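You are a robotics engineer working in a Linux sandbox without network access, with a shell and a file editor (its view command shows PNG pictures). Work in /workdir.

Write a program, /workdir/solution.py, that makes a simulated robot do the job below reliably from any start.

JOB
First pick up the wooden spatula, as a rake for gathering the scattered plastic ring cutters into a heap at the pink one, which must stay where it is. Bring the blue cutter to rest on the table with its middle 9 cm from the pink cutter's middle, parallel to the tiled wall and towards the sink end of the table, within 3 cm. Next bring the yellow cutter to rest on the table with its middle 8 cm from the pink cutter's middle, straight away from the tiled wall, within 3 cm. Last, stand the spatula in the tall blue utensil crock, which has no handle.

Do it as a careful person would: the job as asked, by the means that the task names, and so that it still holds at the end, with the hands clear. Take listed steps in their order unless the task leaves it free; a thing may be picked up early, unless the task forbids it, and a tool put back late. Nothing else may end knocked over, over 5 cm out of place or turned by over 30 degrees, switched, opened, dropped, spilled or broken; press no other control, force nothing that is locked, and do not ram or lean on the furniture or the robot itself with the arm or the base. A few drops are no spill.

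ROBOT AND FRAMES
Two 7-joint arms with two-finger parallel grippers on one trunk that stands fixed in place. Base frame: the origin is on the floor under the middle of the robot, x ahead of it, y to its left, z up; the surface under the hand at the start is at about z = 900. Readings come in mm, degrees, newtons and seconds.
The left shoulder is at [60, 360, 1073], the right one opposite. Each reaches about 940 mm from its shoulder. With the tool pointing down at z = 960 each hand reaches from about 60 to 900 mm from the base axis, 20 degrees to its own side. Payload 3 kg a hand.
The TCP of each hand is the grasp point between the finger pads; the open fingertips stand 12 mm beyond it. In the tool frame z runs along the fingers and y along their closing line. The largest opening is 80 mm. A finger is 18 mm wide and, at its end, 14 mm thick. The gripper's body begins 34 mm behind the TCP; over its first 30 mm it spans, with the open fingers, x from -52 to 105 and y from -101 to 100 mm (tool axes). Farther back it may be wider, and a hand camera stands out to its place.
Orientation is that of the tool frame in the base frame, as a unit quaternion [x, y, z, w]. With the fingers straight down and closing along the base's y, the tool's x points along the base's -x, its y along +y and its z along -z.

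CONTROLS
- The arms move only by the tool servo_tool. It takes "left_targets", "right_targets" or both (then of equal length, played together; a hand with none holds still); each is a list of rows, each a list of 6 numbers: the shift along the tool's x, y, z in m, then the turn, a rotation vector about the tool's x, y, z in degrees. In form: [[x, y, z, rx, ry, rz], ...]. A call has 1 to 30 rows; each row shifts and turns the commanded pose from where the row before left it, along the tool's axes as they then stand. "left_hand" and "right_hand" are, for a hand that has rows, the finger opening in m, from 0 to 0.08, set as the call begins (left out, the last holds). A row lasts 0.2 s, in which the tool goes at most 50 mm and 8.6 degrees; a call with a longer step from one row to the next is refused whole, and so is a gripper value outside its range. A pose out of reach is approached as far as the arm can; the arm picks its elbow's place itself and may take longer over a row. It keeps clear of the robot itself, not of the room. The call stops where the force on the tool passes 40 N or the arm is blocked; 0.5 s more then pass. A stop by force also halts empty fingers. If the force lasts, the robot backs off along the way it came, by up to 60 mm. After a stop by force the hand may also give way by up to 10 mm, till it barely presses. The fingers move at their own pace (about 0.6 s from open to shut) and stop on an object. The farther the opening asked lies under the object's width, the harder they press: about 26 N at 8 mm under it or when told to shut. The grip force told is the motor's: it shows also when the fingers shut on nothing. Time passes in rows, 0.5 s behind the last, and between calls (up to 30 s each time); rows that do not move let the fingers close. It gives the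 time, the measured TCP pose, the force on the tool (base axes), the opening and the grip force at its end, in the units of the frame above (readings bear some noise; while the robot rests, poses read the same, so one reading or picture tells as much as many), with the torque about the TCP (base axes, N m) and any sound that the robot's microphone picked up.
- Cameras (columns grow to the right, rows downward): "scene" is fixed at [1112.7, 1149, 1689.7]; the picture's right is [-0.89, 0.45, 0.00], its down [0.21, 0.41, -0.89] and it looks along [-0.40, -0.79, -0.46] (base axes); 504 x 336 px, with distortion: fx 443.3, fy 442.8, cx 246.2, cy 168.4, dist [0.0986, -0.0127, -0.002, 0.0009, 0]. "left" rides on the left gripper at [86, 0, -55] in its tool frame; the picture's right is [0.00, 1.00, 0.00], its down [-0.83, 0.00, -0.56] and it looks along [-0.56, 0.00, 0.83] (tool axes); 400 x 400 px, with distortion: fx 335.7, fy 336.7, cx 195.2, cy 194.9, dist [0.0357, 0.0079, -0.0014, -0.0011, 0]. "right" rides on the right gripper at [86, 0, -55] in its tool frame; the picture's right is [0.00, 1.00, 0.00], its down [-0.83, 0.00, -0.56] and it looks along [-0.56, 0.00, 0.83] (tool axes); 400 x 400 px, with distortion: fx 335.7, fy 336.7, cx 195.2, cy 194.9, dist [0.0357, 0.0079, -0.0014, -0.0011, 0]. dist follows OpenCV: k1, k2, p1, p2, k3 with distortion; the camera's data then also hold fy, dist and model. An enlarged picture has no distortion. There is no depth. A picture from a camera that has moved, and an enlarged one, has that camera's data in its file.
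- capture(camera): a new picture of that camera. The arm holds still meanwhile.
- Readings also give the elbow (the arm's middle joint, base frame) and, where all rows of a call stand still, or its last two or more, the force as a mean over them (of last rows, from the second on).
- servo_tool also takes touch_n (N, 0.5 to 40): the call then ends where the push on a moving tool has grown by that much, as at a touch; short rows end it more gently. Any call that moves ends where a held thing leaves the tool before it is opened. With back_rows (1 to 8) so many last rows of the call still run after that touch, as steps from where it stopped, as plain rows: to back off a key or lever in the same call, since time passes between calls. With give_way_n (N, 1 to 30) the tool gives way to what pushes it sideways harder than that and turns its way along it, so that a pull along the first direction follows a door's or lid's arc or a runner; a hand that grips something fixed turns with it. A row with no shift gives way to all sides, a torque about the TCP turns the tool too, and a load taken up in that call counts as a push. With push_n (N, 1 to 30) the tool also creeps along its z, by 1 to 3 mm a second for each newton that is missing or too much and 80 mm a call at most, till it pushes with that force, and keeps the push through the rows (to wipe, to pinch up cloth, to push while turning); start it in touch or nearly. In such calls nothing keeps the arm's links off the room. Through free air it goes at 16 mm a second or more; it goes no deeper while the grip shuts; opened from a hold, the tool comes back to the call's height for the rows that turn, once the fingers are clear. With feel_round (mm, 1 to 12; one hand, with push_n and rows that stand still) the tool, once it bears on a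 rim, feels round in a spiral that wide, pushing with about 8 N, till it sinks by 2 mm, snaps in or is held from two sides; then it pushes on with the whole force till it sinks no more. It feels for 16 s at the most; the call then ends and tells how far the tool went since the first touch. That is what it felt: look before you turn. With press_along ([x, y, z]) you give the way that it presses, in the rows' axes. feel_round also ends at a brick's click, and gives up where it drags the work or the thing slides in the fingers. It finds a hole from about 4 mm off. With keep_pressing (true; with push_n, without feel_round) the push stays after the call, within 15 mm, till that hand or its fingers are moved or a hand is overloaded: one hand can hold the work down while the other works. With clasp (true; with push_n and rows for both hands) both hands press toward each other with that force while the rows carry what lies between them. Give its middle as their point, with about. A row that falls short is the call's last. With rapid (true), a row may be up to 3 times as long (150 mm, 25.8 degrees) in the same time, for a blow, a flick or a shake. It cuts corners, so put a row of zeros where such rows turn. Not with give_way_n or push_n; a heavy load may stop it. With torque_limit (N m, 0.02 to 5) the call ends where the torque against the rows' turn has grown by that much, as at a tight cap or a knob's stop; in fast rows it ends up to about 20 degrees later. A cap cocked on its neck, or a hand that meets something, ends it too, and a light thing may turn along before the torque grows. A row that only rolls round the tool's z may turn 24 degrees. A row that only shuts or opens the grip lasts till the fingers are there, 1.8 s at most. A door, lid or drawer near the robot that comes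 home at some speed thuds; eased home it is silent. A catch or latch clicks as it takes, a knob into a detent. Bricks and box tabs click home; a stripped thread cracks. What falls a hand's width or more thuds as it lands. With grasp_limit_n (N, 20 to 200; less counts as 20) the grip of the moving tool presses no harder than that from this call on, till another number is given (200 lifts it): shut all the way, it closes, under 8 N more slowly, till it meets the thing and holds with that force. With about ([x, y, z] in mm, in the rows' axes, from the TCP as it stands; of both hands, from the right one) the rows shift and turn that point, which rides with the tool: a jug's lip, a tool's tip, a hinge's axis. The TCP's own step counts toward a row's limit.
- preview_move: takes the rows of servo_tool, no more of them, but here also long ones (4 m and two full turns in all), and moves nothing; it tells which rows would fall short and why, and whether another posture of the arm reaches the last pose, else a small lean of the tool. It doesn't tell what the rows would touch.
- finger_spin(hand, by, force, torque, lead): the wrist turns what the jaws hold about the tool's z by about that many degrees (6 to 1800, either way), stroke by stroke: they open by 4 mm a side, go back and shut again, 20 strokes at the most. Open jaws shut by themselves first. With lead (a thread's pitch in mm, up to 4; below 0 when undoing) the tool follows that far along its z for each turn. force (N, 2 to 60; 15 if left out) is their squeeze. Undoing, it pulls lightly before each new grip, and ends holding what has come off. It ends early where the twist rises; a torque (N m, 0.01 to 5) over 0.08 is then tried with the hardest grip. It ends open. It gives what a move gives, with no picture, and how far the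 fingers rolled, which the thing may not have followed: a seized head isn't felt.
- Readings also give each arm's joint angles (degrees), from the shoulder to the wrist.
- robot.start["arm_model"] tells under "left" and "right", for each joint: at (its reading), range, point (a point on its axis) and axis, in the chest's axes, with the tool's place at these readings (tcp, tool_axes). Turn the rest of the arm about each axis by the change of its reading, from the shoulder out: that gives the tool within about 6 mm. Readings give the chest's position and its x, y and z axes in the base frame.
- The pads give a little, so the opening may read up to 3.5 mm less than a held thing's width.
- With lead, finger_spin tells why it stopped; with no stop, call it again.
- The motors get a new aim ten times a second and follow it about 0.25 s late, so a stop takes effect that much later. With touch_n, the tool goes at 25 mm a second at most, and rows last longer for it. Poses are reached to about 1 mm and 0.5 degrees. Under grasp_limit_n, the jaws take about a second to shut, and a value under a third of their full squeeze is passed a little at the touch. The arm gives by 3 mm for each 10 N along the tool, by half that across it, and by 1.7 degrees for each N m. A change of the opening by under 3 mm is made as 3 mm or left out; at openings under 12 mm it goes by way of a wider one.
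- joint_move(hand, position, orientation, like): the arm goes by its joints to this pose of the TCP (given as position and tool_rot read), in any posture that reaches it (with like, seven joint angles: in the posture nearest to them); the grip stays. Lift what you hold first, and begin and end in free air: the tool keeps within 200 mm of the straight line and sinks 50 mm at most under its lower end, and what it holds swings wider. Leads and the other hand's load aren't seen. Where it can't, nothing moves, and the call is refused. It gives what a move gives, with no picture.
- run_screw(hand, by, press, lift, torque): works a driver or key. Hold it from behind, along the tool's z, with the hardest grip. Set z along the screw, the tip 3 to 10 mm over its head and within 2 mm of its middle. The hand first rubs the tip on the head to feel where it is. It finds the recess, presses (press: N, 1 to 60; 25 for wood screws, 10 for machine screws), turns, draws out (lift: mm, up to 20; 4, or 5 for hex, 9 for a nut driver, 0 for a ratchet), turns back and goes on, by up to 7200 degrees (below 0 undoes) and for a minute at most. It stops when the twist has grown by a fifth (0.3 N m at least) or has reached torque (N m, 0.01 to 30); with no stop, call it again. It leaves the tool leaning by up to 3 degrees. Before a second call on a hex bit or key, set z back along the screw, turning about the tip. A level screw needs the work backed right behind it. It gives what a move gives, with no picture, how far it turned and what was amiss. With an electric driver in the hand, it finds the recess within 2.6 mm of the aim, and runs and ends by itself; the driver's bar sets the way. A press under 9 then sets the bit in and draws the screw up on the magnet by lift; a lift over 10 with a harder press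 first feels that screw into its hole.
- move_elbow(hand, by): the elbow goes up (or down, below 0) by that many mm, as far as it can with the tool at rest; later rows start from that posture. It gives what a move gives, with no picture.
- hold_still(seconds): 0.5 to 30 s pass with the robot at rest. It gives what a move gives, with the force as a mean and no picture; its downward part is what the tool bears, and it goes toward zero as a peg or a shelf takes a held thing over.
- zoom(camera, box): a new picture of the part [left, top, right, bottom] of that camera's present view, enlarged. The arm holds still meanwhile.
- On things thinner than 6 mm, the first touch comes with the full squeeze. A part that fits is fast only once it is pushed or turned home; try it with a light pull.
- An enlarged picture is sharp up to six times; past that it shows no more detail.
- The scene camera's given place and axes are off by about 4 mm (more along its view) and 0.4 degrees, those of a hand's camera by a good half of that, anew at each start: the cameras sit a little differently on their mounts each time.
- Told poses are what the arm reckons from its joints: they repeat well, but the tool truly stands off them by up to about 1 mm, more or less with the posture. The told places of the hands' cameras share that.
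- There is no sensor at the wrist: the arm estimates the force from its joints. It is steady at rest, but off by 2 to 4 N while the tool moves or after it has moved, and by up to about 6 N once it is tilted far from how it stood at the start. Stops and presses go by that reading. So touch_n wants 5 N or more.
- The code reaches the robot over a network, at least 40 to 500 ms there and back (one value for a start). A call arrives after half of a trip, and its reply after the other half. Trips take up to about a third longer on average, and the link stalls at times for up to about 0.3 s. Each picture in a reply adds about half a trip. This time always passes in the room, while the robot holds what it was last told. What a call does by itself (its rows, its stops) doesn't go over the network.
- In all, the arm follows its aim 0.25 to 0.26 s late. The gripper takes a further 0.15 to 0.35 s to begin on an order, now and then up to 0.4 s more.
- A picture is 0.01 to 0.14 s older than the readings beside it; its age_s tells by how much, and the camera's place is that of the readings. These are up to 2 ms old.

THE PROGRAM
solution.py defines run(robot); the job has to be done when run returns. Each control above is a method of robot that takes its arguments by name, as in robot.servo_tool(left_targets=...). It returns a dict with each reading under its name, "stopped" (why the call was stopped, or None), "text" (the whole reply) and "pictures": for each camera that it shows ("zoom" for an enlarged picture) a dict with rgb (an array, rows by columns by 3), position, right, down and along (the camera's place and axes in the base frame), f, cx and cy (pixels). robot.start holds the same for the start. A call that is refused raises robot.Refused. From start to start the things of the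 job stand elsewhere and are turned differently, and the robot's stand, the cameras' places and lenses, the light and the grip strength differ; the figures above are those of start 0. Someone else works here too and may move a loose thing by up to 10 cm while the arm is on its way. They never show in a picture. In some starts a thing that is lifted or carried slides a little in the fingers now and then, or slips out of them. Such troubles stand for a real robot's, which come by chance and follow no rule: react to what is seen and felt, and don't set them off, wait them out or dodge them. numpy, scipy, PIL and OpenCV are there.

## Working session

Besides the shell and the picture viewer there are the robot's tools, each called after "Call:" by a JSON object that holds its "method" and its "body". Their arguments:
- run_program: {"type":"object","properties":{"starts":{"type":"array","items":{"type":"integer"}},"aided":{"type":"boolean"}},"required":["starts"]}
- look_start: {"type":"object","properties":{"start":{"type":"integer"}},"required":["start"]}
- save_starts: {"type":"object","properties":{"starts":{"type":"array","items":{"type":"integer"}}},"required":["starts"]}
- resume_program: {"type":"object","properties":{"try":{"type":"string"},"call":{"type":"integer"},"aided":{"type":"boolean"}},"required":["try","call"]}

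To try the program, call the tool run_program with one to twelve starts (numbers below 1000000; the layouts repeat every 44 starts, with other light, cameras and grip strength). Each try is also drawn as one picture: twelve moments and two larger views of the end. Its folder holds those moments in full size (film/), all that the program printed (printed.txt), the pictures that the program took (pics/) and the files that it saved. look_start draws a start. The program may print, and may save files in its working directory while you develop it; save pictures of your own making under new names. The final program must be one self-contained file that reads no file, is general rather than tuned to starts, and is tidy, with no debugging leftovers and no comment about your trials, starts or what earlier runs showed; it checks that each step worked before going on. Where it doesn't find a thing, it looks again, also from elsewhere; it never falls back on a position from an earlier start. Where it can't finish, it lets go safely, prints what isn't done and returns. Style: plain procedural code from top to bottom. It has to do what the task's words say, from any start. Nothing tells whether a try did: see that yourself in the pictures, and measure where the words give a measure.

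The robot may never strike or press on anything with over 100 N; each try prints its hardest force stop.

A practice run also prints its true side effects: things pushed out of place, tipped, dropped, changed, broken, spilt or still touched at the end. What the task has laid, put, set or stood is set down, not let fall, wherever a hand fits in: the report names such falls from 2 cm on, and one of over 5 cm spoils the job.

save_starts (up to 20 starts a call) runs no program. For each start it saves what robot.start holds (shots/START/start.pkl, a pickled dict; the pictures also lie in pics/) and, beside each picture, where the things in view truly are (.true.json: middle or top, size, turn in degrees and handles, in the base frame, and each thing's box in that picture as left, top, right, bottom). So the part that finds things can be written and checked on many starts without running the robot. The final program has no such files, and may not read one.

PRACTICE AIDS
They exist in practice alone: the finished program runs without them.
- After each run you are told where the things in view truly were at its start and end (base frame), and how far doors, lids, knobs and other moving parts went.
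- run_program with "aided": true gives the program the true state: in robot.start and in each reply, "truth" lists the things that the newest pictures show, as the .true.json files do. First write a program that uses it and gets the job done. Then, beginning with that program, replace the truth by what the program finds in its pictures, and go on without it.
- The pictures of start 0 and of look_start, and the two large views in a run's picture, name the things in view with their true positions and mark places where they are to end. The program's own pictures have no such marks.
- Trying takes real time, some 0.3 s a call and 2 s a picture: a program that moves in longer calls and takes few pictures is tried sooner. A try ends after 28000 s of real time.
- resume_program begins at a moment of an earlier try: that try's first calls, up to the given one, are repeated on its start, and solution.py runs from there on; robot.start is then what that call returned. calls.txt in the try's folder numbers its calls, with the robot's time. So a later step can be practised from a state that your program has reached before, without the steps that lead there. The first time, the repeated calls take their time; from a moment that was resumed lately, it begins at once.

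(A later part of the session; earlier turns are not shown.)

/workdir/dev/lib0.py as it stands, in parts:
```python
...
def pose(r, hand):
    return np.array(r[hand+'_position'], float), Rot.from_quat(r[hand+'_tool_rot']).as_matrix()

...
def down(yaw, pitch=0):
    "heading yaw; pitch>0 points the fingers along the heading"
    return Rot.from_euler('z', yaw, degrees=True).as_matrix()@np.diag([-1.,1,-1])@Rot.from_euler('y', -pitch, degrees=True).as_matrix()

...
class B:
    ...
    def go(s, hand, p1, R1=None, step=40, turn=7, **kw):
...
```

Call:
{"method": "run_program", "body": {"starts": [1,45,89,133,177,221], "aided": true}}

```text
start 1: the program ran to its end; ended at 69 s after 25 calls; force stops 0; side effects: wooden spatula is still touched; picture: runs/006_start1/film.png
truly, at the start (base frame, mm): wooden spatula middle [621.0, 214.0, 906.0], turned 49.0 degrees; round dough cutter middle [404.0, -101.0, 917.0], turned -126.0 degrees; table right end top [834.0, -353.0, 900.0], turned -135.0 degrees; small dough cutter middle [492.0, -283.0, 917.0], turned -159.0 degrees; table front strip top [986.0, 428.0, 900.0], turned -135.0 degrees; utensil crock middle [910.0, 263.0, 980.0], turned 170.0 degrees
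truly, at the end (base frame, mm): wooden spatula middle [517.0, 90.0, 1121.0], turned 130.0 degrees; round dough cutter middle [404.0, -101.0, 917.0], turned -126.0 degrees; table right end top [834.0, -353.0, 900.0], turned -135.0 degrees; small dough cutter middle [492.0, -283.0, 917.0], turned -159.0 degrees; table front strip top [986.0, 428.0, 900.0], turned -135.0 degrees; utensil crock middle [910.0, 263.0, 980.0], turned 170.0 degrees; large dough cutter middle [674.0, -101.0, 917.0], turned -135.0 degrees
truly, parts that move: pan cupboard door turns from 0 (shut) to 108 (open) degrees: 0 at the start, 0 to 0 on the way, 0 at the end
rr [ 0.2 -0.7 -0.5] 0.4 q [14.8, -10.8, 14.4, 113.7, 16.9, 49.7, -28.1] F [-0.9, -0.6, -1.1] w 11.2 36.2 None
   INHAND t 34.8 c [64.  0. 70.] h [18.  0. 30.] gamma 49 w 11.2 36.2 None []
go left [ 530 -180 1200] err [0.7 1.5 0.1] 0.2 q [26.8, 8.3, 23.5, 113.3, 7.1, 4.4, -11.5] F [0.2, -1.7, 0.1] w 11.2 36.2 None
   INHAND t 38.6 c [65.  0. 70.] h [19.  0. 30.] gamma 49 w 11.2 36.2 None []
go left [ 600 -100 1200] err [-0.5  0.3 -1. ] 0.3 q [4.2, 47.2, 47.5, 50.8, 17.4, 96.0, -91.8] F [0.1, -1.8, -1.6] w 11.2 36.0 None
   INHAND t 41.6 c [66.  0. 70.] h [19. -0. 30.] gamma 50 w 11.2 36.0 None []
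go left [ 558   42 1200] err [-0.5 -1.6  0.2] 0.3 q [0.4, 6.3, 34.3, 93.0, -3.5, 81.7, -15.0] F [0.8, -1.6, -2.5] w 11.2 36.2 None
   INHAND t 46.0 c [66. -0. 70.] h [20.  0. 30.] gamma 50 w 11.2 36.2 None []
go left [ 558   42 1250] err [ 0.2 -0.4  0.4] 0.3 q [-1.2, -12.1, 28.9, 113.5, 21.4, 50.5, -31.5] F [1.1, 0.3, -1.2] w 11.2 36.1 None
   INHAND t 47.5 c [66.  0. 70.] h [20. -0. 31.] gamma 50 w 11.2 36.1 None []
go left [ 530 -180 1200] err [ 1.   0.7 -1.1] 0.4 q [15.7, 9.5, 34.0, 113.3, -4.1, 4.0, -2.1] F [1.1, -0.8, 0.8] w 11.2 36.2 None
   INHAND t 50.5 c [66.  0. 70.] h [19.  1. 30.] gamma 50 w 11.2 36.2 None []
go left [ 600 -100 1200] err [ 0.   0.2 -0.2] 0.4 q [-1.7, 55.5, 68.0, 49.9, -0.3, 95.5, -84.7] F [0.4, -0.3, -1.0] w 11.2 35.7 None
   INHAND t 54.0 c [68. -0. 72.] h [22.  0. 31.] gamma 50 w 11.2 35.7 None []
go left [ 558   42 1200] err [ 0.4 -0.1  0. ] 0.5 q [-19.4, 9.1, 56.3, 92.8, -7.2, 82.2, -12.3] F [1.0, -1.1, -1.2] w 11.2 36.1 None
   INHAND t 57.3 c [69.  0. 72.] h [22.  0. 32.] gamma 50 w 11.2 36.1 None []
go left [ 558   42 1250] err [-0.1  0.3  0.2] 0.7 q [-23.7, -16.4, 48.1, 112.8, 29.9, 53.5, -37.2] F [-0.2, -0.1, -1.0] w 11.2 35.9 None
   INHAND t 58.9 c [68. -0. 72.] h [22.  0. 32.] gamma 50 w 11.2 35.9 None []
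go left [ 530 -180 1200] err [ 0.7 -0.8  1.2] 0.2 q [3.0, 11.7, 46.3, 112.5, -18.1, 4.6, 8.7] F [0.4, 0.0, 0.3] w 11.2 36.1 None
   INHAND t 61.9 c [69.  1. 72.] h [22. -0. 32.] gamma 50 w 11.2 36.1 None []
go left [ 600 -100 1200] err [ 0.4  0.2 -0.8] 0.4 q [-3.8, 63.4, 83.0, 49.4, -14.4, 96.6, -79.8] F [0.3, -1.9, -1.9] w 11.2 35.8 None
   INHAND t 65.0 c [69. -0. 72.] h [22. -0. 32.] gamma 50 w 11.2 35.8 None []
go left [ 558   42 1200] err [-1.2 -0.2  1.1] 0.3 q [-35.1, 17.1, 77.8, 92.6, -16.9, 83.9, -5.6] F [0.0, -0.6, -2.3] w 11.2 35.9 None
   INHAND t 68.6 c [63.  1. 80.] h [20.  0. 36.] gamma 44 w 11.2 35.9 None []

start 45: the program ran to its end; ended at 41 s after 16 calls; force stops 0; side effects: none; picture: runs/006_start45/film.png
truly, at the start (base frame, mm): wooden spatula middle [621.0, 214.0, 906.0], turned 49.0 degrees; round dough cutter middle [404.0, -101.0, 917.0], turned -126.0 degrees; table right end top [834.0, -354.0, 900.0], turned -135.0 degrees; small dough cutter middle [492.0, -283.0, 917.0], turned -159.0 degrees; table front strip top [986.0, 428.0, 900.0], turned -135.0 degrees; utensil crock middle [910.0, 262.0, 980.0], turned 170.0 degrees; large dough cutter middle [674.0, -101.0, 917.0], turned -135.0 degrees; mug middle [795.0, -421.0, 947.0], turned 165.0 degrees
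truly, at the end (base frame, mm): wooden spatula middle [528.0, -296.0, 911.0], turned 69.0 degrees; round dough cutter middle [404.0, -101.0, 917.0], turned -126.0 degrees; table right end top [834.0, -354.0, 900.0], turned -135.0 degrees; small dough cutter middle [492.0, -283.0, 917.0], turned -159.0 degrees; table front strip top [986.0, 428.0, 900.0], turned -135.0 degrees; utensil crock middle [910.0, 262.0, 980.0], turned 170.0 degrees; large dough cutter middle [674.0, -101.0, 917.0], turned -135.0 degrees
truly, parts that move: pan cupboard door turns from 0 (shut) to 108 (open) degrees: 0 at the start, 0 to 0 on the way, 0 at the end
. 917.] err [ 0.2  0.6 -0.6] 0.3 q [26.0, 13.5, 6.4, 128.8, -59.9, 49.2, -53.5] F [-1.1, -1.1, -2.5] w 40.0 0.0 None
   INHAND t 14.2 c [66. -1. 68.] h [19. -0. 29.] gamma 51 w 11.5 28.7 None []
go left [ 559.  141. 1016.] err [-0.3 -0.2  0.5] 0.4 q [25.6, 2.7, 8.1, 127.8, -51.1, 55.9, -65.1] F [-2.1, -0.1, -2.7] w 11.5 29.0 None
   INHAND t 16.4 c [66. -1. 69.] h [19.  0. 29.] gamma 50 w 11.5 29.0 None []
go left [ 558  142 1250] err [-0.4  0.4  0.7] 0.1 q [26.1, -8.1, 9.7, 108.1, -39.5, 78.4, -87.6] F [-0.5, 0.8, -4.2] w 11.2 28.9 None
   INHAND t 18.4 c [64. -0. 71.] h [18. -0. 31.] gamma 49 w 11.2 28.9 None []
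go left [ 558  142 1250] err [ 0.4 -0.3 -0.5] 0.4 q [20.5, -2.3, 3.2, 95.0, -0.1, 87.6, -66.1] F [1.3, -0.9, -0.4] w 11.2 29.1 None
   INHAND t 20.9 c [64.  0. 71.] h [18. -0. 31.] gamma 49 w 11.2 29.1 None []
go left [ 558   42 1250] err [ 0.7 -0.3  0. ] 0.6 q [21.9, -10.5, 7.7, 113.8, 15.8, 49.3, -28.0] F [-0.7, -0.6, -0.9] w 11.2 28.7 None
   INHAND t 23.2 c [65. -0. 71.] h [19. -0. 31.] gamma 49 w 11.2 28.7 None []
go left [ 530 -180 1200] err [ 0.6 -0.6 -0.7] 0.1 q [32.9, 8.3, 17.7, 113.1, 9.5, 4.0, -13.1] F [-0.7, 0.4, -1.8] w 11.2 29.0 None
   INHAND t 26.7 c [64. -1. 71.] h [18. -0. 30.] gamma 49 w 11.2 29.0 None []
go left [ 600 -100 1200] err [0.  1.  0.5] 0.6 q [8.8, 44.9, 37.3, 49.4, 24.6, 98.0, -93.5] F [-0.3, -0.1, 0.4] w 11.2 29.2 None
   INHAND t 30.0 c [65. -0. 72.] h [18.  0. 30.] gamma 49 w 11.2 29.2 None []
go left [ 558   42 1200] err [ 0.5 -0.8 -0.5] 0.8 q [9.4, 5.4, 24.6, 93.5, -2.5, 80.9, -16.1] F [-0.7, -2.1, -1.0] w 11.2 28.8 None
   INHAND t 33.5 c [64.  0. 72.] h [18. -0. 31.] gamma 48 w 11.2 28.8 None []
go left [ 558   42 1250] err [0.5 0.8 0.2] 0.8 q [7.9, -11.2, 20.5, 113.4, 18.9, 50.4, -29.2] F [1.1, 0.2, -3.4] w 11.2 29.5 None
   INHAND t 35.2 c [64. -0. 72.] h [18.  0. 31.] gamma 48 w 11.2 29.5 None []
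go left [ 530 -180 1200] err [-0.7  0.  -0.6] 0.5 q [22.4, 8.7, 27.9, 113.5, 2.2, 3.7, -7.8] F [1.2, -1.5, -2.5] w 11.2 29.0 None
   INHAND t 38.3 c [64. -0. 72.] h [18.  0. 31.] gamma 48 w 11.2 29.0 None []
go left [ 600 -100 1200] err [-7.6 -7.5  0.4] 8.1 q [-6.4, 43.6, 59.4, 66.2, 13.5, 82.1, -86.1] F [-0.2, -0.9, 0.2] w 0.0 22.6 stopped in row 11 (left hand): the held thing left the tool; the commanded pose is now the measured one
   INHAND t 41.3 c [ 89.  52. 318.] h [ 46.  66. 359.] gamma 17 w 0.0 22.6 stopped in row 11 (left hand): the held thing left the tool; the commanded pose is now the measured one []

start 89: the program ran to its end; ended at 27 s after 11 calls; force stops 0; side effects: none; picture: runs/006_start89/film.png
truly, at the start (base frame, mm): wooden spatula middle [621.0, 214.0, 906.0], turned 49.0 degrees; round dough cutter middle [404.0, -101.0, 917.0], turned -126.0 degrees; table right end top [834.0, -354.0, 900.0], turned -135.0 degrees; small dough cutter middle [492.0, -283.0, 917.0], turned -159.0 degrees; table front strip top [986.0, 428.0, 900.0], turned -135.0 degrees; utensil crock middle [910.0, 262.0, 980.0], turned 170.0 degrees
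truly, at the end (base frame, mm): wooden spatula middle [653.0, -330.0, 907.0], turned 127.0 degrees; round dough cutter middle [404.0, -101.0, 917.0], turned -126.0 degrees; table right end top [834.0, -354.0, 900.0], turned -135.0 degrees; small dough cutter middle [492.0, -283.0, 917.0], turned -159.0 degrees; table front strip top [986.0, 428.0, 900.0], turned -135.0 degrees; utensil crock middle [910.0, 262.0, 980.0], turned 170.0 degrees; large dough cutter middle [674.0, -101.0, 917.0], turned -135.0 degrees
truly, parts that move: pan cupboard door turns from 0 (shut) to 108 (open) degrees: 0 at the start, 0 to 0 on the way, 0 at the end
go right [ 300 -600 1330] err [-0.5 -0.3 -0.4] 0.2 q [-5.6, -39.1, -23.1, 112.3, -14.6, 104.0, -27.6] F [0.4, -0.1, 0.9] w 80.0 0.1 None
go left [ 559.  142. 1050.] err [0.3 0.2 1.2] 0.2 q [25.0, 0.5, -1.6, 121.0, 0.2, 58.3, -107.6] F [-0.6, -1.1, 1.0] w 40.0 0.0 None
go left [559. 142. 925.] err [-0.4  1.  -0.7] 0.3 q [33.1, 12.4, -0.8, 129.0, -57.3, 48.9, -55.3] F [-0.6, -0.4, 1.3] w 40.0 0.0 None
[{'name': 'wooden spatula', 'centre': [621.0, 214.0, 906.0], 'size': [297.0, 57.0, 11.0], 'yaw': 49.0, 'tilt': 2, 'foot_top_z': [899.0, 912.0], 'handles': [[580.0, 168.0, 906.0]]}] [621. 214. 906.]
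go left [559. 142. 905.] err [-0.6  0.3 10.1] 0.4 q [33.0, 13.4, -0.8, 129.1, -58.2, 47.9, -54.6] F [-1.8, 0.3, 1.9] w 40.0 0.1 stopped in row 6 (left hand): the force on the tool changed by as much as was asked; the commanded pose now lies on the row's line, as far along as the tool got
go left [558. 143. 917.] err [-0.2  0.  -0.3] 0.3 q [33.0, 13.2, -0.9, 129.2, -58.3, 48.0, -53.9] F [-1.4, 0.5, 1.1] w 40.0 0.0 None
   INHAND t 14.3 c [66.  1. 69.] h [19.  0. 30.] gamma 50 w 11.2 38.0 None []
go left [ 558.  143. 1015.] err [0.1 0.1 0.3] 0.3 q [32.8, 2.7, 0.8, 128.0, -50.7, 55.9, -65.1] F [-1.5, 0.2, -1.3] w 11.2 37.8 None
   INHAND t 16.4 c [66.  1. 69.] h [19. -0. 29.] gamma 50 w 11.2 37.8 None []
go left [ 558  142 1250] err [1.2 0.3 0.1] 0.5 q [33.0, -7.7, 3.3, 107.8, -40.5, 78.9, -87.3] F [-3.3, -0.4, -0.9] w 11.0 38.0 None
   INHAND t 18.5 c [63.  0. 73.] h [17.  0. 30.] gamma 47 w 11.0 38.0 None []
go left [ 558  142 1250] err [0.4 0.3 0.6] 0.2 q [27.0, -2.5, -3.4, 95.1, 0.0, 87.4, -66.2] F [-0.2, -0.3, 1.6] w 11.0 38.3 None
   INHAND t 21.1 c [62. -0. 73.] h [17. -0. 32.] gamma 47 w 11.0 38.3 None []
go left [ 558   42 1250] err [-1.  -0.2 -0.5] 0.2 q [28.3, -10.8, 2.1, 114.3, 13.3, 48.6, -26.0] F [0.3, -0.2, 0.4] w 11.0 38.2 None
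   INHAND t 23.4 c [62. -0. 73.] h [17.  0. 31.] gamma 47 w 11.0 38.2 None []
go left [ 530 -180 1200] err [ 0.1 -0.3 -0.2] 0.4 q [38.2, 8.0, 12.6, 112.7, 13.6, 4.9, -16.2] F [-2.4, -0.6, 0.9] w 0.0 28.9 stopped in row 12 (left hand): the held thing left the tool; the commanded pose is now the measured one
   INHAND t 26.6 c [100.   9. 299.] h [ 55.   8. 340.] gamma 20 w 0.0 28.9 stopped in row 12 (left hand): the held thing left the tool; the commanded pose is now the measured one ['heard']

start 133: the program ran to its end; ended at 67 s after 25 calls; force stops 0; side effects: wooden spatula is still touched; picture: runs/006_start133/film.png
truly, at the start (base frame, mm): wooden spatula middle [621.0, 214.0, 906.0], turned 49.0 degrees; round dough cutter middle [404.0, -101.0, 917.0], turned -126.0 degrees; table right end top [834.0, -353.0, 900.0], turned -135.0 degrees; small dough cutter middle [492.0, -283.0, 917.0], turned -159.0 degrees; table front strip top [986.0, 428.0, 900.0], turned -135.0 degrees; utensil crock middle [910.0, 263.0, 980.0], turned 170.0 degrees; large dough cutter middle [674.0, -101.0, 917.0], turned -135.0 degrees; mug middle [796.0, -421.0, 947.0], turned 165.0 degrees
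truly, at the end (base frame, mm): wooden spatula middle [520.0, 84.0, 1121.0], turned 131.0 degrees; round dough cutter middle [404.0, -101.0, 917.0], turned -126.0 degrees; table right end top [834.0, -353.0, 900.0], turned -135.0 degrees; small dough cutter middle [492.0, -283.0, 917.0], turned -159.0 degrees; table front strip top [986.0, 428.0, 900.0], turned -135.0 degrees; utensil crock middle [910.0, 263.0, 980.0], turned 170.0 degrees; large dough cutter middle [674.0, -101.0, 917.0], turned -135.0 degrees
truly, parts that move: pan cupboard door turns from 0 (shut) to 108 (open) degrees: 0 at the start, 0 to 0 on the way, 0 at the end
rr [-0.6  0.   0.3] 0.3 q [14.4, -11.0, 14.7, 113.8, 17.0, 49.7, -28.4] F [-0.5, -1.5, 0.1] w 11.6 25.3 None
   INHAND t 33.9 c [56. -1. 80.] h [15. -1. 34.] gamma 41 w 11.6 25.3 None []
go left [ 530 -180 1200] err [ 0.1 -0.5  0.4] 0.5 q [27.1, 8.5, 23.4, 113.3, 6.2, 3.8, -10.9] F [-0.7, -1.2, 3.0] w 11.6 24.8 None
   INHAND t 37.0 c [56. -2. 79.] h [16. -2. 34.] gamma 42 w 11.6 24.8 None []
go left [ 600 -100 1200] err [ 0.  -0.1 -0.8] 0.4 q [4.4, 47.9, 48.1, 49.8, 16.7, 96.6, -91.1] F [0.2, 1.0, 0.5] w 11.6 24.8 None
   INHAND t 40.3 c [56. -0. 80.] h [15.  0. 34.] gamma 41 w 11.6 24.8 None []
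go left [ 558   42 1200] err [-1.1  0.7 -0.1] 0.4 q [-0.4, 5.8, 35.0, 93.6, -3.7, 81.5, -15.0] F [0.4, -1.3, 0.0] w 11.6 24.9 None
   INHAND t 43.7 c [56. -1. 80.] h [15. -1. 34.] gamma 41 w 11.6 24.9 None []
go left [ 558   42 1250] err [ 1.1  0.3 -0.2] 0.4 q [-2.0, -12.1, 29.5, 113.4, 21.7, 50.8, -31.3] F [-0.4, -0.5, 0.6] w 11.6 24.5 None
   INHAND t 45.4 c [56. -1. 79.] h [15. -0. 34.] gamma 42 w 11.6 24.5 None []
go left [ 530 -180 1200] err [-0.5 -0.8  0.3] 0.3 q [15.7, 9.5, 34.2, 113.2, -4.7, 4.2, -1.9] F [0.9, -0.4, 2.5] w 11.6 25.3 None
   INHAND t 48.5 c [56. -1. 80.] h [15. -2. 34.] gamma 41 w 11.6 25.3 None []
go left [ 600 -100 1200] err [ 0.3  0.7 -1.4] 0.2 q [-2.5, 56.3, 69.8, 50.6, -1.6, 95.0, -84.4] F [-1.4, 0.0, 0.6] w 11.6 25.1 None
   INHAND t 51.5 c [55.  0. 80.] h [14.  0. 35.] gamma 41 w 11.6 25.1 None []
go left [ 558   42 1200] err [ 0.2 -0.1  1.2] 0.3 q [-21.0, 9.4, 58.3, 92.7, -8.0, 82.3, -11.8] F [0.3, -1.9, -0.4] w 11.6 25.1 None
   INHAND t 55.0 c [56. -0. 80.] h [15. -1. 34.] gamma 41 w 11.6 25.1 None []
go left [ 558   42 1250] err [ 0.  -0.1 -0.7] 0.7 q [-25.5, -16.8, 49.4, 112.7, 31.2, 53.8, -37.9] F [1.0, -0.1, 0.9] w 11.6 25.4 None
   INHAND t 56.8 c [56. -1. 80.] h [15. -0. 34.] gamma 41 w 11.6 25.4 None []
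go left [ 530 -180 1200] err [ 0.4 -0.5  0.6] 0.4 q [1.8, 12.0, 47.5, 112.3, -19.1, 5.1, 9.7] F [-0.9, -0.9, 3.3] w 11.6 25.3 None
   INHAND t 59.9 c [56. -2. 80.] h [15. -1. 35.] gamma 41 w 11.6 25.3 None []
go left [ 600 -100 1200] err [ 0.9  0.1 -1. ] 0.6 q [-3.8, 63.5, 83.4, 49.4, -15.3, 96.6, -80.0] F [-1.6, -0.2, 1.8] w 11.6 25.2 None
   INHAND t 63.0 c [55. -0. 80.] h [15. -0. 35.] gamma 41 w 11.6 25.2 None []
go left [ 558   42 1200] err [-0.4  0.4  1.4] 0.5 q [-34.8, 17.9, 78.0, 92.2, -17.5, 84.5, -5.1] F [0.6, -2.6, 0.9] w 11.6 25.8 None
   INHAND t 66.5 c [56. -1. 81.] h [15. -1. 34.] gamma 41 w 11.6 25.8 None []

start 177: the program ran to its end; ended at 65 s after 25 calls; force stops 0; side effects: wooden spatula is still touched; picture: runs/006_start177/film.png
truly, at the start (base frame, mm): wooden spatula middle [621.0, 214.0, 906.0], turned 49.0 degrees; round dough cutter middle [404.0, -101.0, 917.0], turned -126.0 degrees; table right end top [834.0, -354.0, 900.0], turned -135.0 degrees; small dough cutter middle [492.0, -283.0, 917.0], turned -159.0 degrees; table front strip top [986.0, 428.0, 900.0], turned -135.0 degrees; utensil crock middle [910.0, 262.0, 980.0], turned 170.0 degrees
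truly, at the end (base frame, mm): wooden spatula middle [517.0, 90.0, 1116.0], turned 130.0 degrees; round dough cutter middle [404.0, -101.0, 917.0], turned -126.0 degrees; table right end top [834.0, -354.0, 900.0], turned -135.0 degrees; small dough cutter middle [492.0, -283.0, 917.0], turned -159.0 degrees; table front strip top [986.0, 428.0, 900.0], turned -135.0 degrees; utensil crock middle [910.0, 262.0, 980.0], turned 170.0 degrees; large dough cutter middle [674.0, -101.0, 917.0], turned -135.0 degrees
truly, parts that move: pan cupboard door turns from 0 (shut) to 108 (open) degrees: 0 at the start, 0 to 0 on the way, 0 at the end
 err [ 0.5 -0.2  0.1] 0.3 q [12.4, -11.0, 16.6, 113.7, 17.3, 49.8, -28.5] F [1.1, 0.6, -2.0] w 11.1 40.8 None
   INHAND t 33.1 c [67.  1. 70.] h [19.  0. 31.] gamma 50 w 11.1 40.8 None []
go left [ 530 -180 1200] err [-1.9 -0.5  0.8] 0.1 q [26.3, 8.3, 24.1, 113.4, 5.3, 4.1, -9.5] F [1.3, 2.8, -2.5] w 11.1 41.0 None
   INHAND t 36.0 c [66.  0. 70.] h [19.  0. 31.] gamma 50 w 11.1 41.0 None []
go left [ 600 -100 1200] err [1.  0.7 0. ] 0.2 q [3.8, 49.2, 50.7, 48.7, 14.1, 96.9, -90.5] F [-0.1, -1.2, -1.2] w 11.1 40.8 None
   INHAND t 39.0 c [66. -0. 70.] h [19. -0. 30.] gamma 50 w 11.1 40.8 None []
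go left [ 558   42 1200] err [-0.3 -0.4 -0.4] 0.1 q [-2.6, 6.6, 37.6, 92.8, -4.0, 82.0, -14.7] F [1.0, -0.8, -1.0] w 10.7 40.4 None
   INHAND t 42.5 c [66. -0. 71.] h [18.  0. 32.] gamma 49 w 10.7 40.4 None []
go left [ 558   42 1250] err [0.2 0.1 0. ] 0.4 q [-4.3, -12.7, 31.6, 113.9, 22.9, 50.3, -32.1] F [0.7, 0.6, -2.1] w 11.1 41.1 None
   INHAND t 44.0 c [63.  1. 74.] h [18. -0. 33.] gamma 47 w 11.1 41.1 None []
go left [ 530 -180 1200] err [-0.4  0.4 -0.4] 0.4 q [12.8, 9.7, 37.2, 113.1, -4.7, 4.7, -2.0] F [1.9, 3.2, -3.4] w 11.1 40.9 None
   INHAND t 47.0 c [63.  1. 74.] h [18.  0. 33.] gamma 47 w 11.1 40.9 None []
go left [ 600 -100 1200] err [ 0.   0.  -0.1] 0.3 q [-2.7, 57.1, 71.7, 50.4, -3.5, 95.1, -83.8] F [-1.0, -0.7, -0.5] w 11.1 41.8 None
   INHAND t 50.0 c [63.  1. 74.] h [17.  1. 32.] gamma 47 w 11.1 41.8 None []
go left [ 558   42 1200] err [ 0.3 -0.5  0.5] 0.3 q [-22.7, 10.1, 60.6, 92.7, -9.1, 82.4, -11.3] F [1.0, -0.5, 1.0] w 10.7 41.2 None
   INHAND t 53.4 c [63.  0. 83.] h [20.  0. 40.] gamma 43 w 10.7 41.2 None []
go left [ 558   42 1250] err [ 0.6  0.2 -0.2] 0.5 q [-27.0, -17.5, 50.6, 112.9, 32.6, 53.8, -38.8] F [1.5, 0.2, -1.3] w 10.7 41.1 None
   INHAND t 54.9 c [63.  1. 84.] h [20.  1. 40.] gamma 43 w 10.7 41.1 None []
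go left [ 530 -180 1200] err [-0.1 -0.3  0.7] 0.5 q [-0.2, 12.2, 49.6, 112.3, -20.2, 5.6, 10.3] F [1.0, 2.4, -2.5] w 10.7 41.0 None
   INHAND t 57.9 c [63. -0. 84.] h [20.  0. 40.] gamma 43 w 10.7 41.0 None []
go left [ 600 -100 1200] err [ 0.3  0.7 -1. ] 0.2 q [-4.1, 63.7, 83.9, 49.8, -15.4, 96.4, -79.4] F [0.4, -1.2, -0.8] w 10.7 41.4 None
   INHAND t 61.3 c [63. -0. 83.] h [19.  0. 39.] gamma 43 w 10.7 41.4 None []
go left [ 558   42 1200] err [-0.3  0.   0.4] 0.1 q [-35.6, 18.5, 79.1, 92.5, -18.3, 84.2, -5.1] F [0.3, -1.1, -0.2] w 10.7 40.8 None
   INHAND t 64.6 c [63. -0. 84.] h [20. -0. 40.] gamma 43 w 10.7 40.8 None []

start 221: the program ran to its end; ended at 68 s after 25 calls; force stops 0; side effects: wooden spatula is still touched; picture: runs/006_start221/film.png
truly, at the start (base frame, mm): wooden spatula middle [621.0, 214.0, 906.0], turned 49.0 degrees; round dough cutter middle [404.0, -101.0, 917.0], turned -126.0 degrees; table right end top [834.0, -354.0, 900.0], turned -135.0 degrees; small dough cutter middle [492.0, -283.0, 917.0], turned -159.0 degrees; table front strip top [986.0, 428.0, 900.0], turned -135.0 degrees; utensil crock middle [910.0, 262.0, 980.0], turned 170.0 degrees; large dough cutter middle [674.0, -101.0, 917.0], turned -135.0 degrees; mug middle [795.0, -421.0, 947.0], turned 165.0 degrees; sponge middle [704.0, -520.0, 916.0]
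truly, at the end (base frame, mm): wooden spatula middle [515.0, 91.0, 1130.0], turned 130.0 degrees; round dough cutter middle [404.0, -101.0, 917.0], turned -126.0 degrees; table right end top [834.0, -354.0, 900.0], turned -135.0 degrees; small dough cutter middle [492.0, -283.0, 917.0], turned -159.0 degrees; table front strip top [986.0, 428.0, 900.0], turned -135.0 degrees; utensil crock middle [910.0, 262.0, 980.0], turned 170.0 degrees; large dough cutter middle [674.0, -101.0, 917.0], turned -135.0 degrees; wall cupboard light button middle [695.0, -695.0, 1436.0], slid to -0.0 (shut 0.0, open 2.0)
truly, parts that move: wall cupboard light button slides from 0 (shut) to 2 (open) mm: -0 at the start, -0 to -0 on the way, -0 at the end; pan cupboard door turns from 0 (shut) to 108 (open) degrees: 0 at the start, 0 to 0 on the way, 0 at the end
err [ 0.3 -0.1  0. ] 0.5 q [15.7, -10.8, 13.5, 113.6, 16.4, 49.8, -27.8] F [-0.5, -0.7, -3.1] w 11.2 26.1 None
   INHAND t 35.0 c [64. -1. 71.] h [18. -1. 30.] gamma 49 w 11.2 26.1 None []
go left [ 530 -180 1200] err [-1.   0.5  0.9] 0.5 q [28.2, 8.2, 22.4, 113.5, 8.1, 3.6, -11.9] F [-1.3, 2.2, -0.7] w 11.2 25.8 None
   INHAND t 38.1 c [64. -1. 71.] h [18. -1. 30.] gamma 49 w 11.2 25.8 None []
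go left [ 600 -100 1200] err [ 0.1 -0.4 -0.2] 0.3 q [6.2, 47.7, 45.2, 48.2, 18.1, 97.7, -91.7] F [-0.2, -2.9, -1.2] w 11.2 25.7 None
   INHAND t 41.1 c [64. -1. 71.] h [17. -0. 31.] gamma 48 w 11.2 25.7 None []
go left [ 558   42 1200] err [0.3 0.  0.1] 0.3 q [2.5, 6.1, 32.0, 92.9, -3.3, 81.9, -15.0] F [1.6, -0.5, -0.1] w 11.2 26.0 None
   INHAND t 44.6 c [65. -1. 71.] h [19. -0. 30.] gamma 49 w 11.2 26.0 None []
go left [ 558   42 1250] err [-0.4 -0.8  1.1] 0.4 q [1.0, -12.0, 27.0, 113.6, 20.7, 50.3, -31.2] F [-0.4, 1.1, -2.0] w 11.2 25.8 None
   INHAND t 46.3 c [65. -0. 71.] h [18. -1. 31.] gamma 49 w 11.2 25.8 None []
go left [ 530 -180 1200] err [ 0.4  0.6 -0.1] 0.6 q [17.1, 9.3, 32.9, 113.2, -1.5, 4.5, -4.1] F [0.1, 0.6, -3.0] w 11.2 26.1 None
   INHAND t 49.3 c [65. -1. 71.] h [18. -1. 31.] gamma 49 w 11.2 26.1 None []
go left [ 600 -100 1200] err [-0.4 -0.8 -0.2] 0.1 q [-1.2, 54.1, 65.2, 50.5, 2.6, 95.1, -86.0] F [-1.1, -1.9, 0.2] w 11.2 26.0 None
   INHAND t 52.5 c [64. -0. 71.] h [17. -0. 30.] gamma 49 w 11.2 26.0 None []
go left [ 558   42 1200] err [ 0.9  1.  -0.1] 0.5 q [-16.7, 8.0, 53.0, 93.2, -6.6, 81.6, -13.4] F [-1.1, -1.0, -0.7] w 11.2 25.8 None
   INHAND t 56.0 c [64. -0. 71.] h [19. -0. 31.] gamma 49 w 11.2 25.8 None []
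go left [ 558   42 1250] err [ 0.6 -0.5  0. ] 0.3 q [-20.6, -15.3, 45.7, 112.8, 28.5, 52.8, -35.6] F [-0.4, 1.1, -2.4] w 11.2 26.2 None
   INHAND t 57.7 c [64. -1. 72.] h [17. -1. 30.] gamma 48 w 11.2 26.2 None []
go left [ 530 -180 1200] err [-0.9 -0.2 -0.4] 0.4 q [3.5, 11.3, 46.0, 112.8, -15.5, 4.9, 6.4] F [0.3, 1.2, -2.2] w 11.2 26.3 None
   INHAND t 60.8 c [64. -1. 71.] h [18. -1. 30.] gamma 49 w 11.2 26.3 None []
go left [ 600 -100 1200] err [0.2 0.5 0.1] 0.5 q [-4.4, 62.1, 81.5, 50.7, -13.0, 95.4, -80.2] F [-0.2, -2.7, -1.7] w 11.2 25.7 None
   INHAND t 64.6 c [64. -0. 72.] h [18. -0. 30.] gamma 48 w 11.2 25.7 None []
go left [ 558   42 1200] err [-0.2  0.2  0.2] 0.3 q [-33.7, 16.4, 75.7, 92.4, -15.7, 83.9, -6.7] F [1.0, -1.1, 0.0] w 11.2 26.0 None
   INHAND t 68.0 c [65. -1. 70.] h [19. -1. 30.] gamma 49 w 11.2 26.0 None []
```

```bash
cd /workdir; for d in runs/00[6-9]* runs/01*; do echo $d; grep -E "INHAND|spat" $d/printed.txt | cut -c1-220; done
```

```text
runs/006_start1
[{'name': 'wooden spatula', 'centre': [621.0, 214.0, 906.0], 'size': [297.0, 57.0, 11.0], 'yaw': 49.0, 'tilt': 2, 'foot_top_z': [899.0, 912.0], 'handles': [[580.0, 168.0, 906.0]]}] [621. 214. 906.]
   INHAND t 13.8 c [67. -1. 69.] h [19.  0. 29.] gamma 51 w 11.3 36.1 None []
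   INHAND t 15.8 c [66. -1. 69.] h [19. -0. 29.] gamma 50 w 11.2 35.9 None []
   INHAND t 17.6 c [66.  0. 69.] h [20. -0. 30.] gamma 50 w 11.2 36.0 None []
   INHAND t 20.0 c [66. -0. 69.] h [19. -0. 29.] gamma 50 w 11.2 35.9 None []
   INHAND t 22.2 c [64. -0. 70.] h [18.  0. 30.] gamma 49 w 11.2 35.9 None []
   INHAND t 26.0 c [64.  0. 70.] h [18.  0. 30.] gamma 49 w 11.2 36.0 None []
   INHAND t 29.8 c [64.  0. 70.] h [18. -1. 30.] gamma 49 w 11.2 36.8 None []
   INHAND t 33.2 c [65.  0. 71.] h [18.  1. 30.] gamma 49 w 11.2 36.4 None []
   INHAND t 34.8 c [64.  0. 70.] h [18.  0. 30.] gamma 49 w 11.2 36.2 None []
   INHAND t 38.6 c [65.  0. 70.] h [19.  0. 30.] gamma 49 w 11.2 36.2 None []
   INHAND t 41.6 c [66.  0. 70.] h [19. -0. 30.] gamma 50 w 11.2 36.0 None []
   INHAND t 46.0 c [66. -0. 70.] h [20.  0. 30.] gamma 50 w 11.2 36.2 None []
   INHAND t 47.5 c [66.  0. 70.] h [20. -0. 31.] gamma 50 w 11.2 36.1 None []
   INHAND t 50.5 c [66.  0. 70.] h [19.  1. 30.] gamma 50 w 11.2 36.2 None []
   INHAND t 54.0 c [68. -0. 72.] h [22.  0. 31.] gamma 50 w 11.2 35.7 None []
   INHAND t 57.3 c [69.  0. 72.] h [22.  0. 32.] gamma 50 w 11.2 36.1 None []
   INHAND t 58.9 c [68. -0. 72.] h [22.  0. 32.] gamma 50 w 11.2 35.9 None []
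   INHAND t 61.9 c [69.  1. 72.] h [22. -0. 32.] gamma 50 w 11.2 36.1 None []
   INHAND t 65.0 c [69. -0. 72.] h [22. -0. 32.] gamma 50 w 11.2 35.8 None []
   INHAND t 68.6 c [63.  1. 80.] h [20.  0. 36.] gamma 44 w 11.2 35.9 None []
runs/006_start133
[{'name': 'wooden spatula', 'centre': [621.0, 214.0, 906.0], 'size': [297.0, 57.0, 11.0], 'yaw': 49.0, 'tilt': 2, 'foot_top_z': [899.0, 912.0], 'handles': [[580.0, 168.0, 906.0]]}] [621. 214. 906.]
   INHAND t 13.9 c [66. -0. 69.] h [18.  1. 30.] gamma 50 w 11.6 25.1 None []
   INHAND t 15.9 c [55.  1. 79.] h [15.  0. 33.] gamma 41 w 11.6 25.6 None []
   INHAND t 18.0 c [56.  1. 79.] h [15.  0. 34.] gamma 42 w 11.6 25.3 None []
   INHAND t 20.4 c [55. -0. 80.] h [15. -0. 34.] gamma 41 w 11.6 25.6 None []
   INHAND t 22.7 c [56. -0. 80.] h [16. -1. 34.] gamma 41 w 11.6 24.8 None []
   INHAND t 25.7 c [56. -1. 80.] h [15. -2. 34.] gamma 41 w 11.6 25.0 None []
   INHAND t 28.8 c [56. -0. 81.] h [15. -0. 35.] gamma 41 w 11.6 25.1 None []
   INHAND t 32.3 c [56. -1. 80.] h [15. -1. 34.] gamma 41 w 11.6 25.6 None []
   INHAND t 33.9 c [56. -1. 80.] h [15. -1. 34.] gamma 41 w 11.6 25.3 None []
   INHAND t 37.0 c [56. -2. 79.] h [16. -2. 34.] gamma 42 w 11.6 24.8 None []
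   INHAND t 40.3 c [56. -0. 80.] h [15.  0. 34.] gamma 41 w 11.6 24.8 None []
   INHAND t 43.7 c [56. -1. 80.] h [15. -1. 34.] gamma 41 w 11.6 24.9 None []
   INHAND t 45.4 c [56. -1. 79.] h [15. -0. 34.] gamma 42 w 11.6 24.5 None []
   INHAND t 48.5 c [56. -1. 80.] h [15. -2. 34.] gamma 41 w 11.6 25.3 None []
   INHAND t 51.5 c [55.  0. 80.] h [14.  0. 35.] gamma 41 w 11.6 25.1 None []
   INHAND t 55.0 c [56. -0. 80.] h [15. -1. 34.] gamma 41 w 11.6 25.1 None []
   INHAND t 56.8 c [56. -1. 80.] h [15. -0. 34.] gamma 41 w 11.6 25.4 None []
   INHAND t 59.9 c [56. -2. 80.] h [15. -1. 35.] gamma 41 w 11.6 25.3 None []
   INHAND t 63.0 c [55. -0. 80.] h [15. -0. 35.] gamma 41 w 11.6 25.2 None []
   INHAND t 66.5 c [56. -1. 81.] h [15. -1. 34.] gamma 41 w 11.6 25.8 None []
runs/006_start177
[{'name': 'wooden spatula', 'centre': [621.0, 214.0, 906.0], 'size': [297.0, 57.0, 11.0], 'yaw': 49.0, 'tilt': 2, 'foot_top_z': [899.0, 912.0], 'handles': [[580.0, 168.0, 906.0]]}] [621. 214. 906.]
   INHAND t 13.4 c [65.  0. 70.] h [19.  0. 31.] gamma 49 w 11.1 41.0 None []
   INHAND t 15.5 c [65.  0. 70.] h [19. -0. 31.] gamma 50 w 11.1 41.4 None []
   INHAND t 17.4 c [65.  1. 70.] h [18.  1. 31.] gamma 49 w 11.1 41.1 None []
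   INHAND t 19.7 c [66.  1. 71.] h [19.  1. 31.] gamma 49 w 11.1 40.8 None []
   INHAND t 22.0 c [66.  0. 71.] h [19.  1. 32.] gamma 50 w 11.1 40.8 None []
   INHAND t 25.0 c [66.  0. 70.] h [19.  1. 31.] gamma 50 w 11.1 40.9 None []
   INHAND t 28.1 c [66.  1. 69.] h [19.  0. 30.] gamma 50 w 11.1 41.4 None []
   INHAND t 31.5 c [66.  1. 71.] h [19. -0. 31.] gamma 50 w 11.1 41.4 None []
   INHAND t 33.1 c [67.  1. 70.] h [19.  0. 31.] gamma 50 w 11.1 40.8 None []
   INHAND t 36.0 c [66.  0. 70.] h [19.  0. 31.] gamma 50 w 11.1 41.0 None []
   INHAND t 39.0 c [66. -0. 70.] h [19. -0. 30.] gamma 50 w 11.1 40.8 None []
   INHAND t 42.5 c [66. -0. 71.] h [18.  0. 32.] gamma 49 w 10.7 40.4 None []
   INHAND t 44.0 c [63.  1. 74.] h [18. -0. 33.] gamma 47 w 11.1 41.1 None []
   INHAND t 47.0 c [63.  1. 74.] h [18.  0. 33.] gamma 47 w 11.1 40.9 None []
   INHAND t 50.0 c [63.  1. 74.] h [17.  1. 32.] gamma 47 w 11.1 41.8 None []
   INHAND t 53.4 c [63.  0. 83.] h [20.  0. 40.] gamma 43 w 10.7 41.2 None []
   INHAND t 54.9 c [63.  1. 84.] h [20.  1. 40.] gamma 43 w 10.7 41.1 None []
   INHAND t 57.9 c [63. -0. 84.] h [20.  0. 40.] gamma 43 w 10.7 41.0 None []
   INHAND t 61.3 c [63. -0. 83.] h [19.  0. 39.] gamma 43 w 10.7 41.4 None []
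   INHAND t 64.6 c [63. -0. 84.] h [20. -0. 40.] gamma 43 w 10.7 40.8 None []
runs/006_start221
[{'name': 'wooden spatula', 'centre': [621.0, 214.0, 906.0], 'size': [297.0, 57.0, 11.0], 'yaw': 49.0, 'tilt': 2, 'foot_top_z': [899.0, 912.0], 'handles': [[580.0, 168.0, 906.0]]}] [621. 214. 906.]
   INHAND t 14.8 c [66.  1. 69.] h [19.  1. 29.] gamma 50 w 11.4 26.0 None []
   INHAND t 17.0 c [65. -0. 69.] h [19.  0. 29.] gamma 50 w 11.4 26.5 None []
   INHAND t 18.8 c [64.  0. 71.] h [18. -0. 30.] gamma 49 w 11.2 25.7 None []
   INHAND t 21.3 c [64. -0. 70.] h [18. -0. 30.] gamma 49 w 11.2 25.8 None []
   INHAND t 23.6 c [64. -0. 70.] h [18. -1. 30.] gamma 49 w 11.2 25.7 None []
   INHAND t 26.7 c [64. -1. 70.] h [18. -0. 30.] gamma 49 w 11.2 26.4 None []
   INHAND t 29.8 c [64. -0. 71.] h [17. -1. 31.] gamma 49 w 11.2 26.0 None []
   INHAND t 33.2 c [64. -1. 71.] h [19. -1. 30.] gamma 49 w 11.2 25.6 None []
   INHAND t 35.0 c [64. -1. 71.] h [18. -1. 30.] gamma 49 w 11.2 26.1 None []
   INHAND t 38.1 c [64. -1. 71.] h [18. -1. 30.] gamma 49 w 11.2 25.8 None []
   INHAND t 41.1 c [64. -1. 71.] h [17. -0. 31.] gamma 48 w 11.2 25.7 None []
   INHAND t 44.6 c [65. -1. 71.] h [19. -0. 30.] gamma 49 w 11.2 26.0 None []
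   INHAND t 46.3 c [65. -0. 71.] h [18. -1. 31.] gamma 49 w 11.2 25.8 None []
   INHAND t 49.3 c [65. -1. 71.] h [18. -1. 31.] gamma 49 w 11.2 26.1 None []
   INHAND t 52.5 c [64. -0. 71.] h [17. -0. 30.] gamma 49 w 11.2 26.0 None []
   INHAND t 56.0 c [64. -0. 71.] h [19. -0. 31.] gamma 49 w 11.2 25.8 None []
   INHAND t 57.7 c [64. -1. 72.] h [17. -1. 30.] gamma 48 w 11.2 26.2 None []
   INHAND t 60.8 c [64. -1. 71.] h [18. -1. 30.] gamma 49 w 11.2 26.3 None []
   INHAND t 64.6 c [64. -0. 72.] h [18. -0. 30.] gamma 48 w 11.2 25.7 None []
   INHAND t 68.0 c [65. -1. 70.] h [19. -1. 30.] gamma 49 w 11.2 26.0 None []
runs/006_start45
[{'name': 'wooden spatula', 'centre': [621.0, 214.0, 906.0], 'size': [297.0, 57.0, 11.0], 'yaw': 49.0, 'tilt': 2, 'foot_top_z': [899.0, 912.0], 'handles': [[580.0, 168.0, 906.0]]}] [621. 214. 906.]
   INHAND t 14.2 c [66. -1. 68.] h [19. -0. 29.] gamma 51 w 11.5 28.7 None []
   INHAND t 16.4 c [66. -1. 69.] h [19.  0. 29.] gamma 50 w 11.5 29.0 None []
   INHAND t 18.4 c [64. -0. 71.] h [18. -0. 31.] gamma 49 w 11.2 28.9 None []
   INHAND t 20.9 c [64.  0. 71.] h [18. -0. 31.] gamma 49 w 11.2 29.1 None []
   INHAND t 23.2 c [65. -0. 71.] h [19. -0. 31.] gamma 49 w 11.2 28.7 None []
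   INHAND t 26.7 c [64. -1. 71.] h [18. -0. 30.] gamma 49 w 11.2 29.0 None []
   INHAND t 30.0 c [65. -0. 72.] h [18.  0. 30.] gamma 49 w 11.2 29.2 None []
   INHAND t 33.5 c [64.  0. 72.] h [18. -0. 31.] gamma 48 w 11.2 28.8 None []
   INHAND t 35.2 c [64. -0. 72.] h [18.  0. 31.] gamma 48 w 11.2 29.5 None []
   INHAND t 38.3 c [64. -0. 72.] h [18.  0. 31.] gamma 48 w 11.2 29.0 None []
   INHAND t 41.3 c [ 89.  52. 318.] h [ 46.  66. 359.] gamma 17 w 0.0 22.6 stopped in row 11 (left hand): the held thing left the tool; the commanded pose is now the measured one []
runs/006_start89
[{'name': 'wooden spatula', 'centre': [621.0, 214.0, 906.0], 'size': [297.0, 57.0, 11.0], 'yaw': 49.0, 'tilt': 2, 'foot_top_z': [899.0, 912.0], 'handles': [[580.0, 168.0, 906.0]]}] [621. 214. 906.]
   INHAND t 14.3 c [66.  1. 69.] h [19.  0. 30.] gamma 50 w 11.2 38.0 None []
   INHAND t 16.4 c [66.  1. 69.] h [19. -0. 29.] gamma 50 w 11.2 37.8 None []
   INHAND t 18.5 c [63.  0. 73.] h [17.  0. 30.] gamma 47 w 11.0 38.0 None []
   INHAND t 21.1 c [62. -0. 73.] h [17. -0. 32.] gamma 47 w 11.0 38.3 None []
   INHAND t 23.4 c [62. -0. 73.] h [17.  0. 31.] gamma 47 w 11.0 38.2 None []
   INHAND t 26.6 c [100.   9. 299.] h [ 55.   8. 340.] gamma 20 w 0.0 28.9 stopped in row 12 (left hand): the held thing left the tool; the commanded pose is now the measured one ['heard']
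runs/01*grep: runs/01*/printed.txt: No such file or directory
```

```bash
cd /workdir; cat dev/lib0.py > solution.py; cat >> solution.py <<'E'
import sys, builtins
def turn(axis, deg):
    return Rot.from_rotvec(np.multiply.outer(np.radians(deg), axis)).as_matrix()
def attitude(heading, pitch=0, roll=0):
    return turn([0,0,1],heading)@turn([1,0,0],roll)@turn([0,1,0],180-pitch)
LOG=open('log.txt','w')
def print(*a): builtins.print(*a,file=LOG,flush=True)
TILT=0
def run(robot):
    b=B(robot)
    T = {t['name']:t for t in robot.start['truth']}
    s=np.array(T['wooden spatula']['centre']); yaw=T['wooden spatula']['yaw']
    b.go('right',[300,-600,1330])
    e=np.array([np.cos(np.radians(yaw)),np.sin(np.radians(yaw)),0])
    Gp=s-e*95; Gp[2]=900
    R=down(yaw-180,-TILT)
    b.go('left',Gp+[0,0,150],down(yaw-180,0), left_hand=0.04)
    r=b.go('left',Gp+[0,0,25],R)
    r=b.go('left',Gp+[0,0,5],R,step=3,touch_n=6)
    p,_=pose(r,'left')
    b.go('left',p+[0,0,0.5],R)
    r=b.r=robot.servo_tool(left_targets=[[0]*6]*5,left_hand=0.0)
    def show(r):
        t=[t for t in r['truth'] if 'spat' in t['name']][0]
        p,R=pose(r,'left')
        c=R.T@(t['centre']-p); h=R.T@(t['handles'][0]-p); ax=c-h
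        print('INHAND t',r['clock'],'c',np.round(c),'h',np.round(h),'gamma',round(np.degrees(np.arctan2(ax[0],ax[2]))),'w',r['left_gripper_width'],r['left_grip_force'],r['stopped'], r.get('heard'))
        return r['left_gripper_width']>3
    show(r)
    show(b.go('left',p+[0,0,100],R,step=15))
    show(b.go('left',[558,142,1250]))
    show(b.go('left',[558,142,1250],attitude(-90,0)))
    for k in range(5):
        for P,R in (([558,42,1250],attitude(-50,30)),([530,-180,1200],attitude(-53,55)),([600,-100,1200],attitude(-135,50)),([558,42,1200],attitude(-50,0))):
            if not show(b.go('left',P,R,step=20)): return
E
```

```text
(no output)
```

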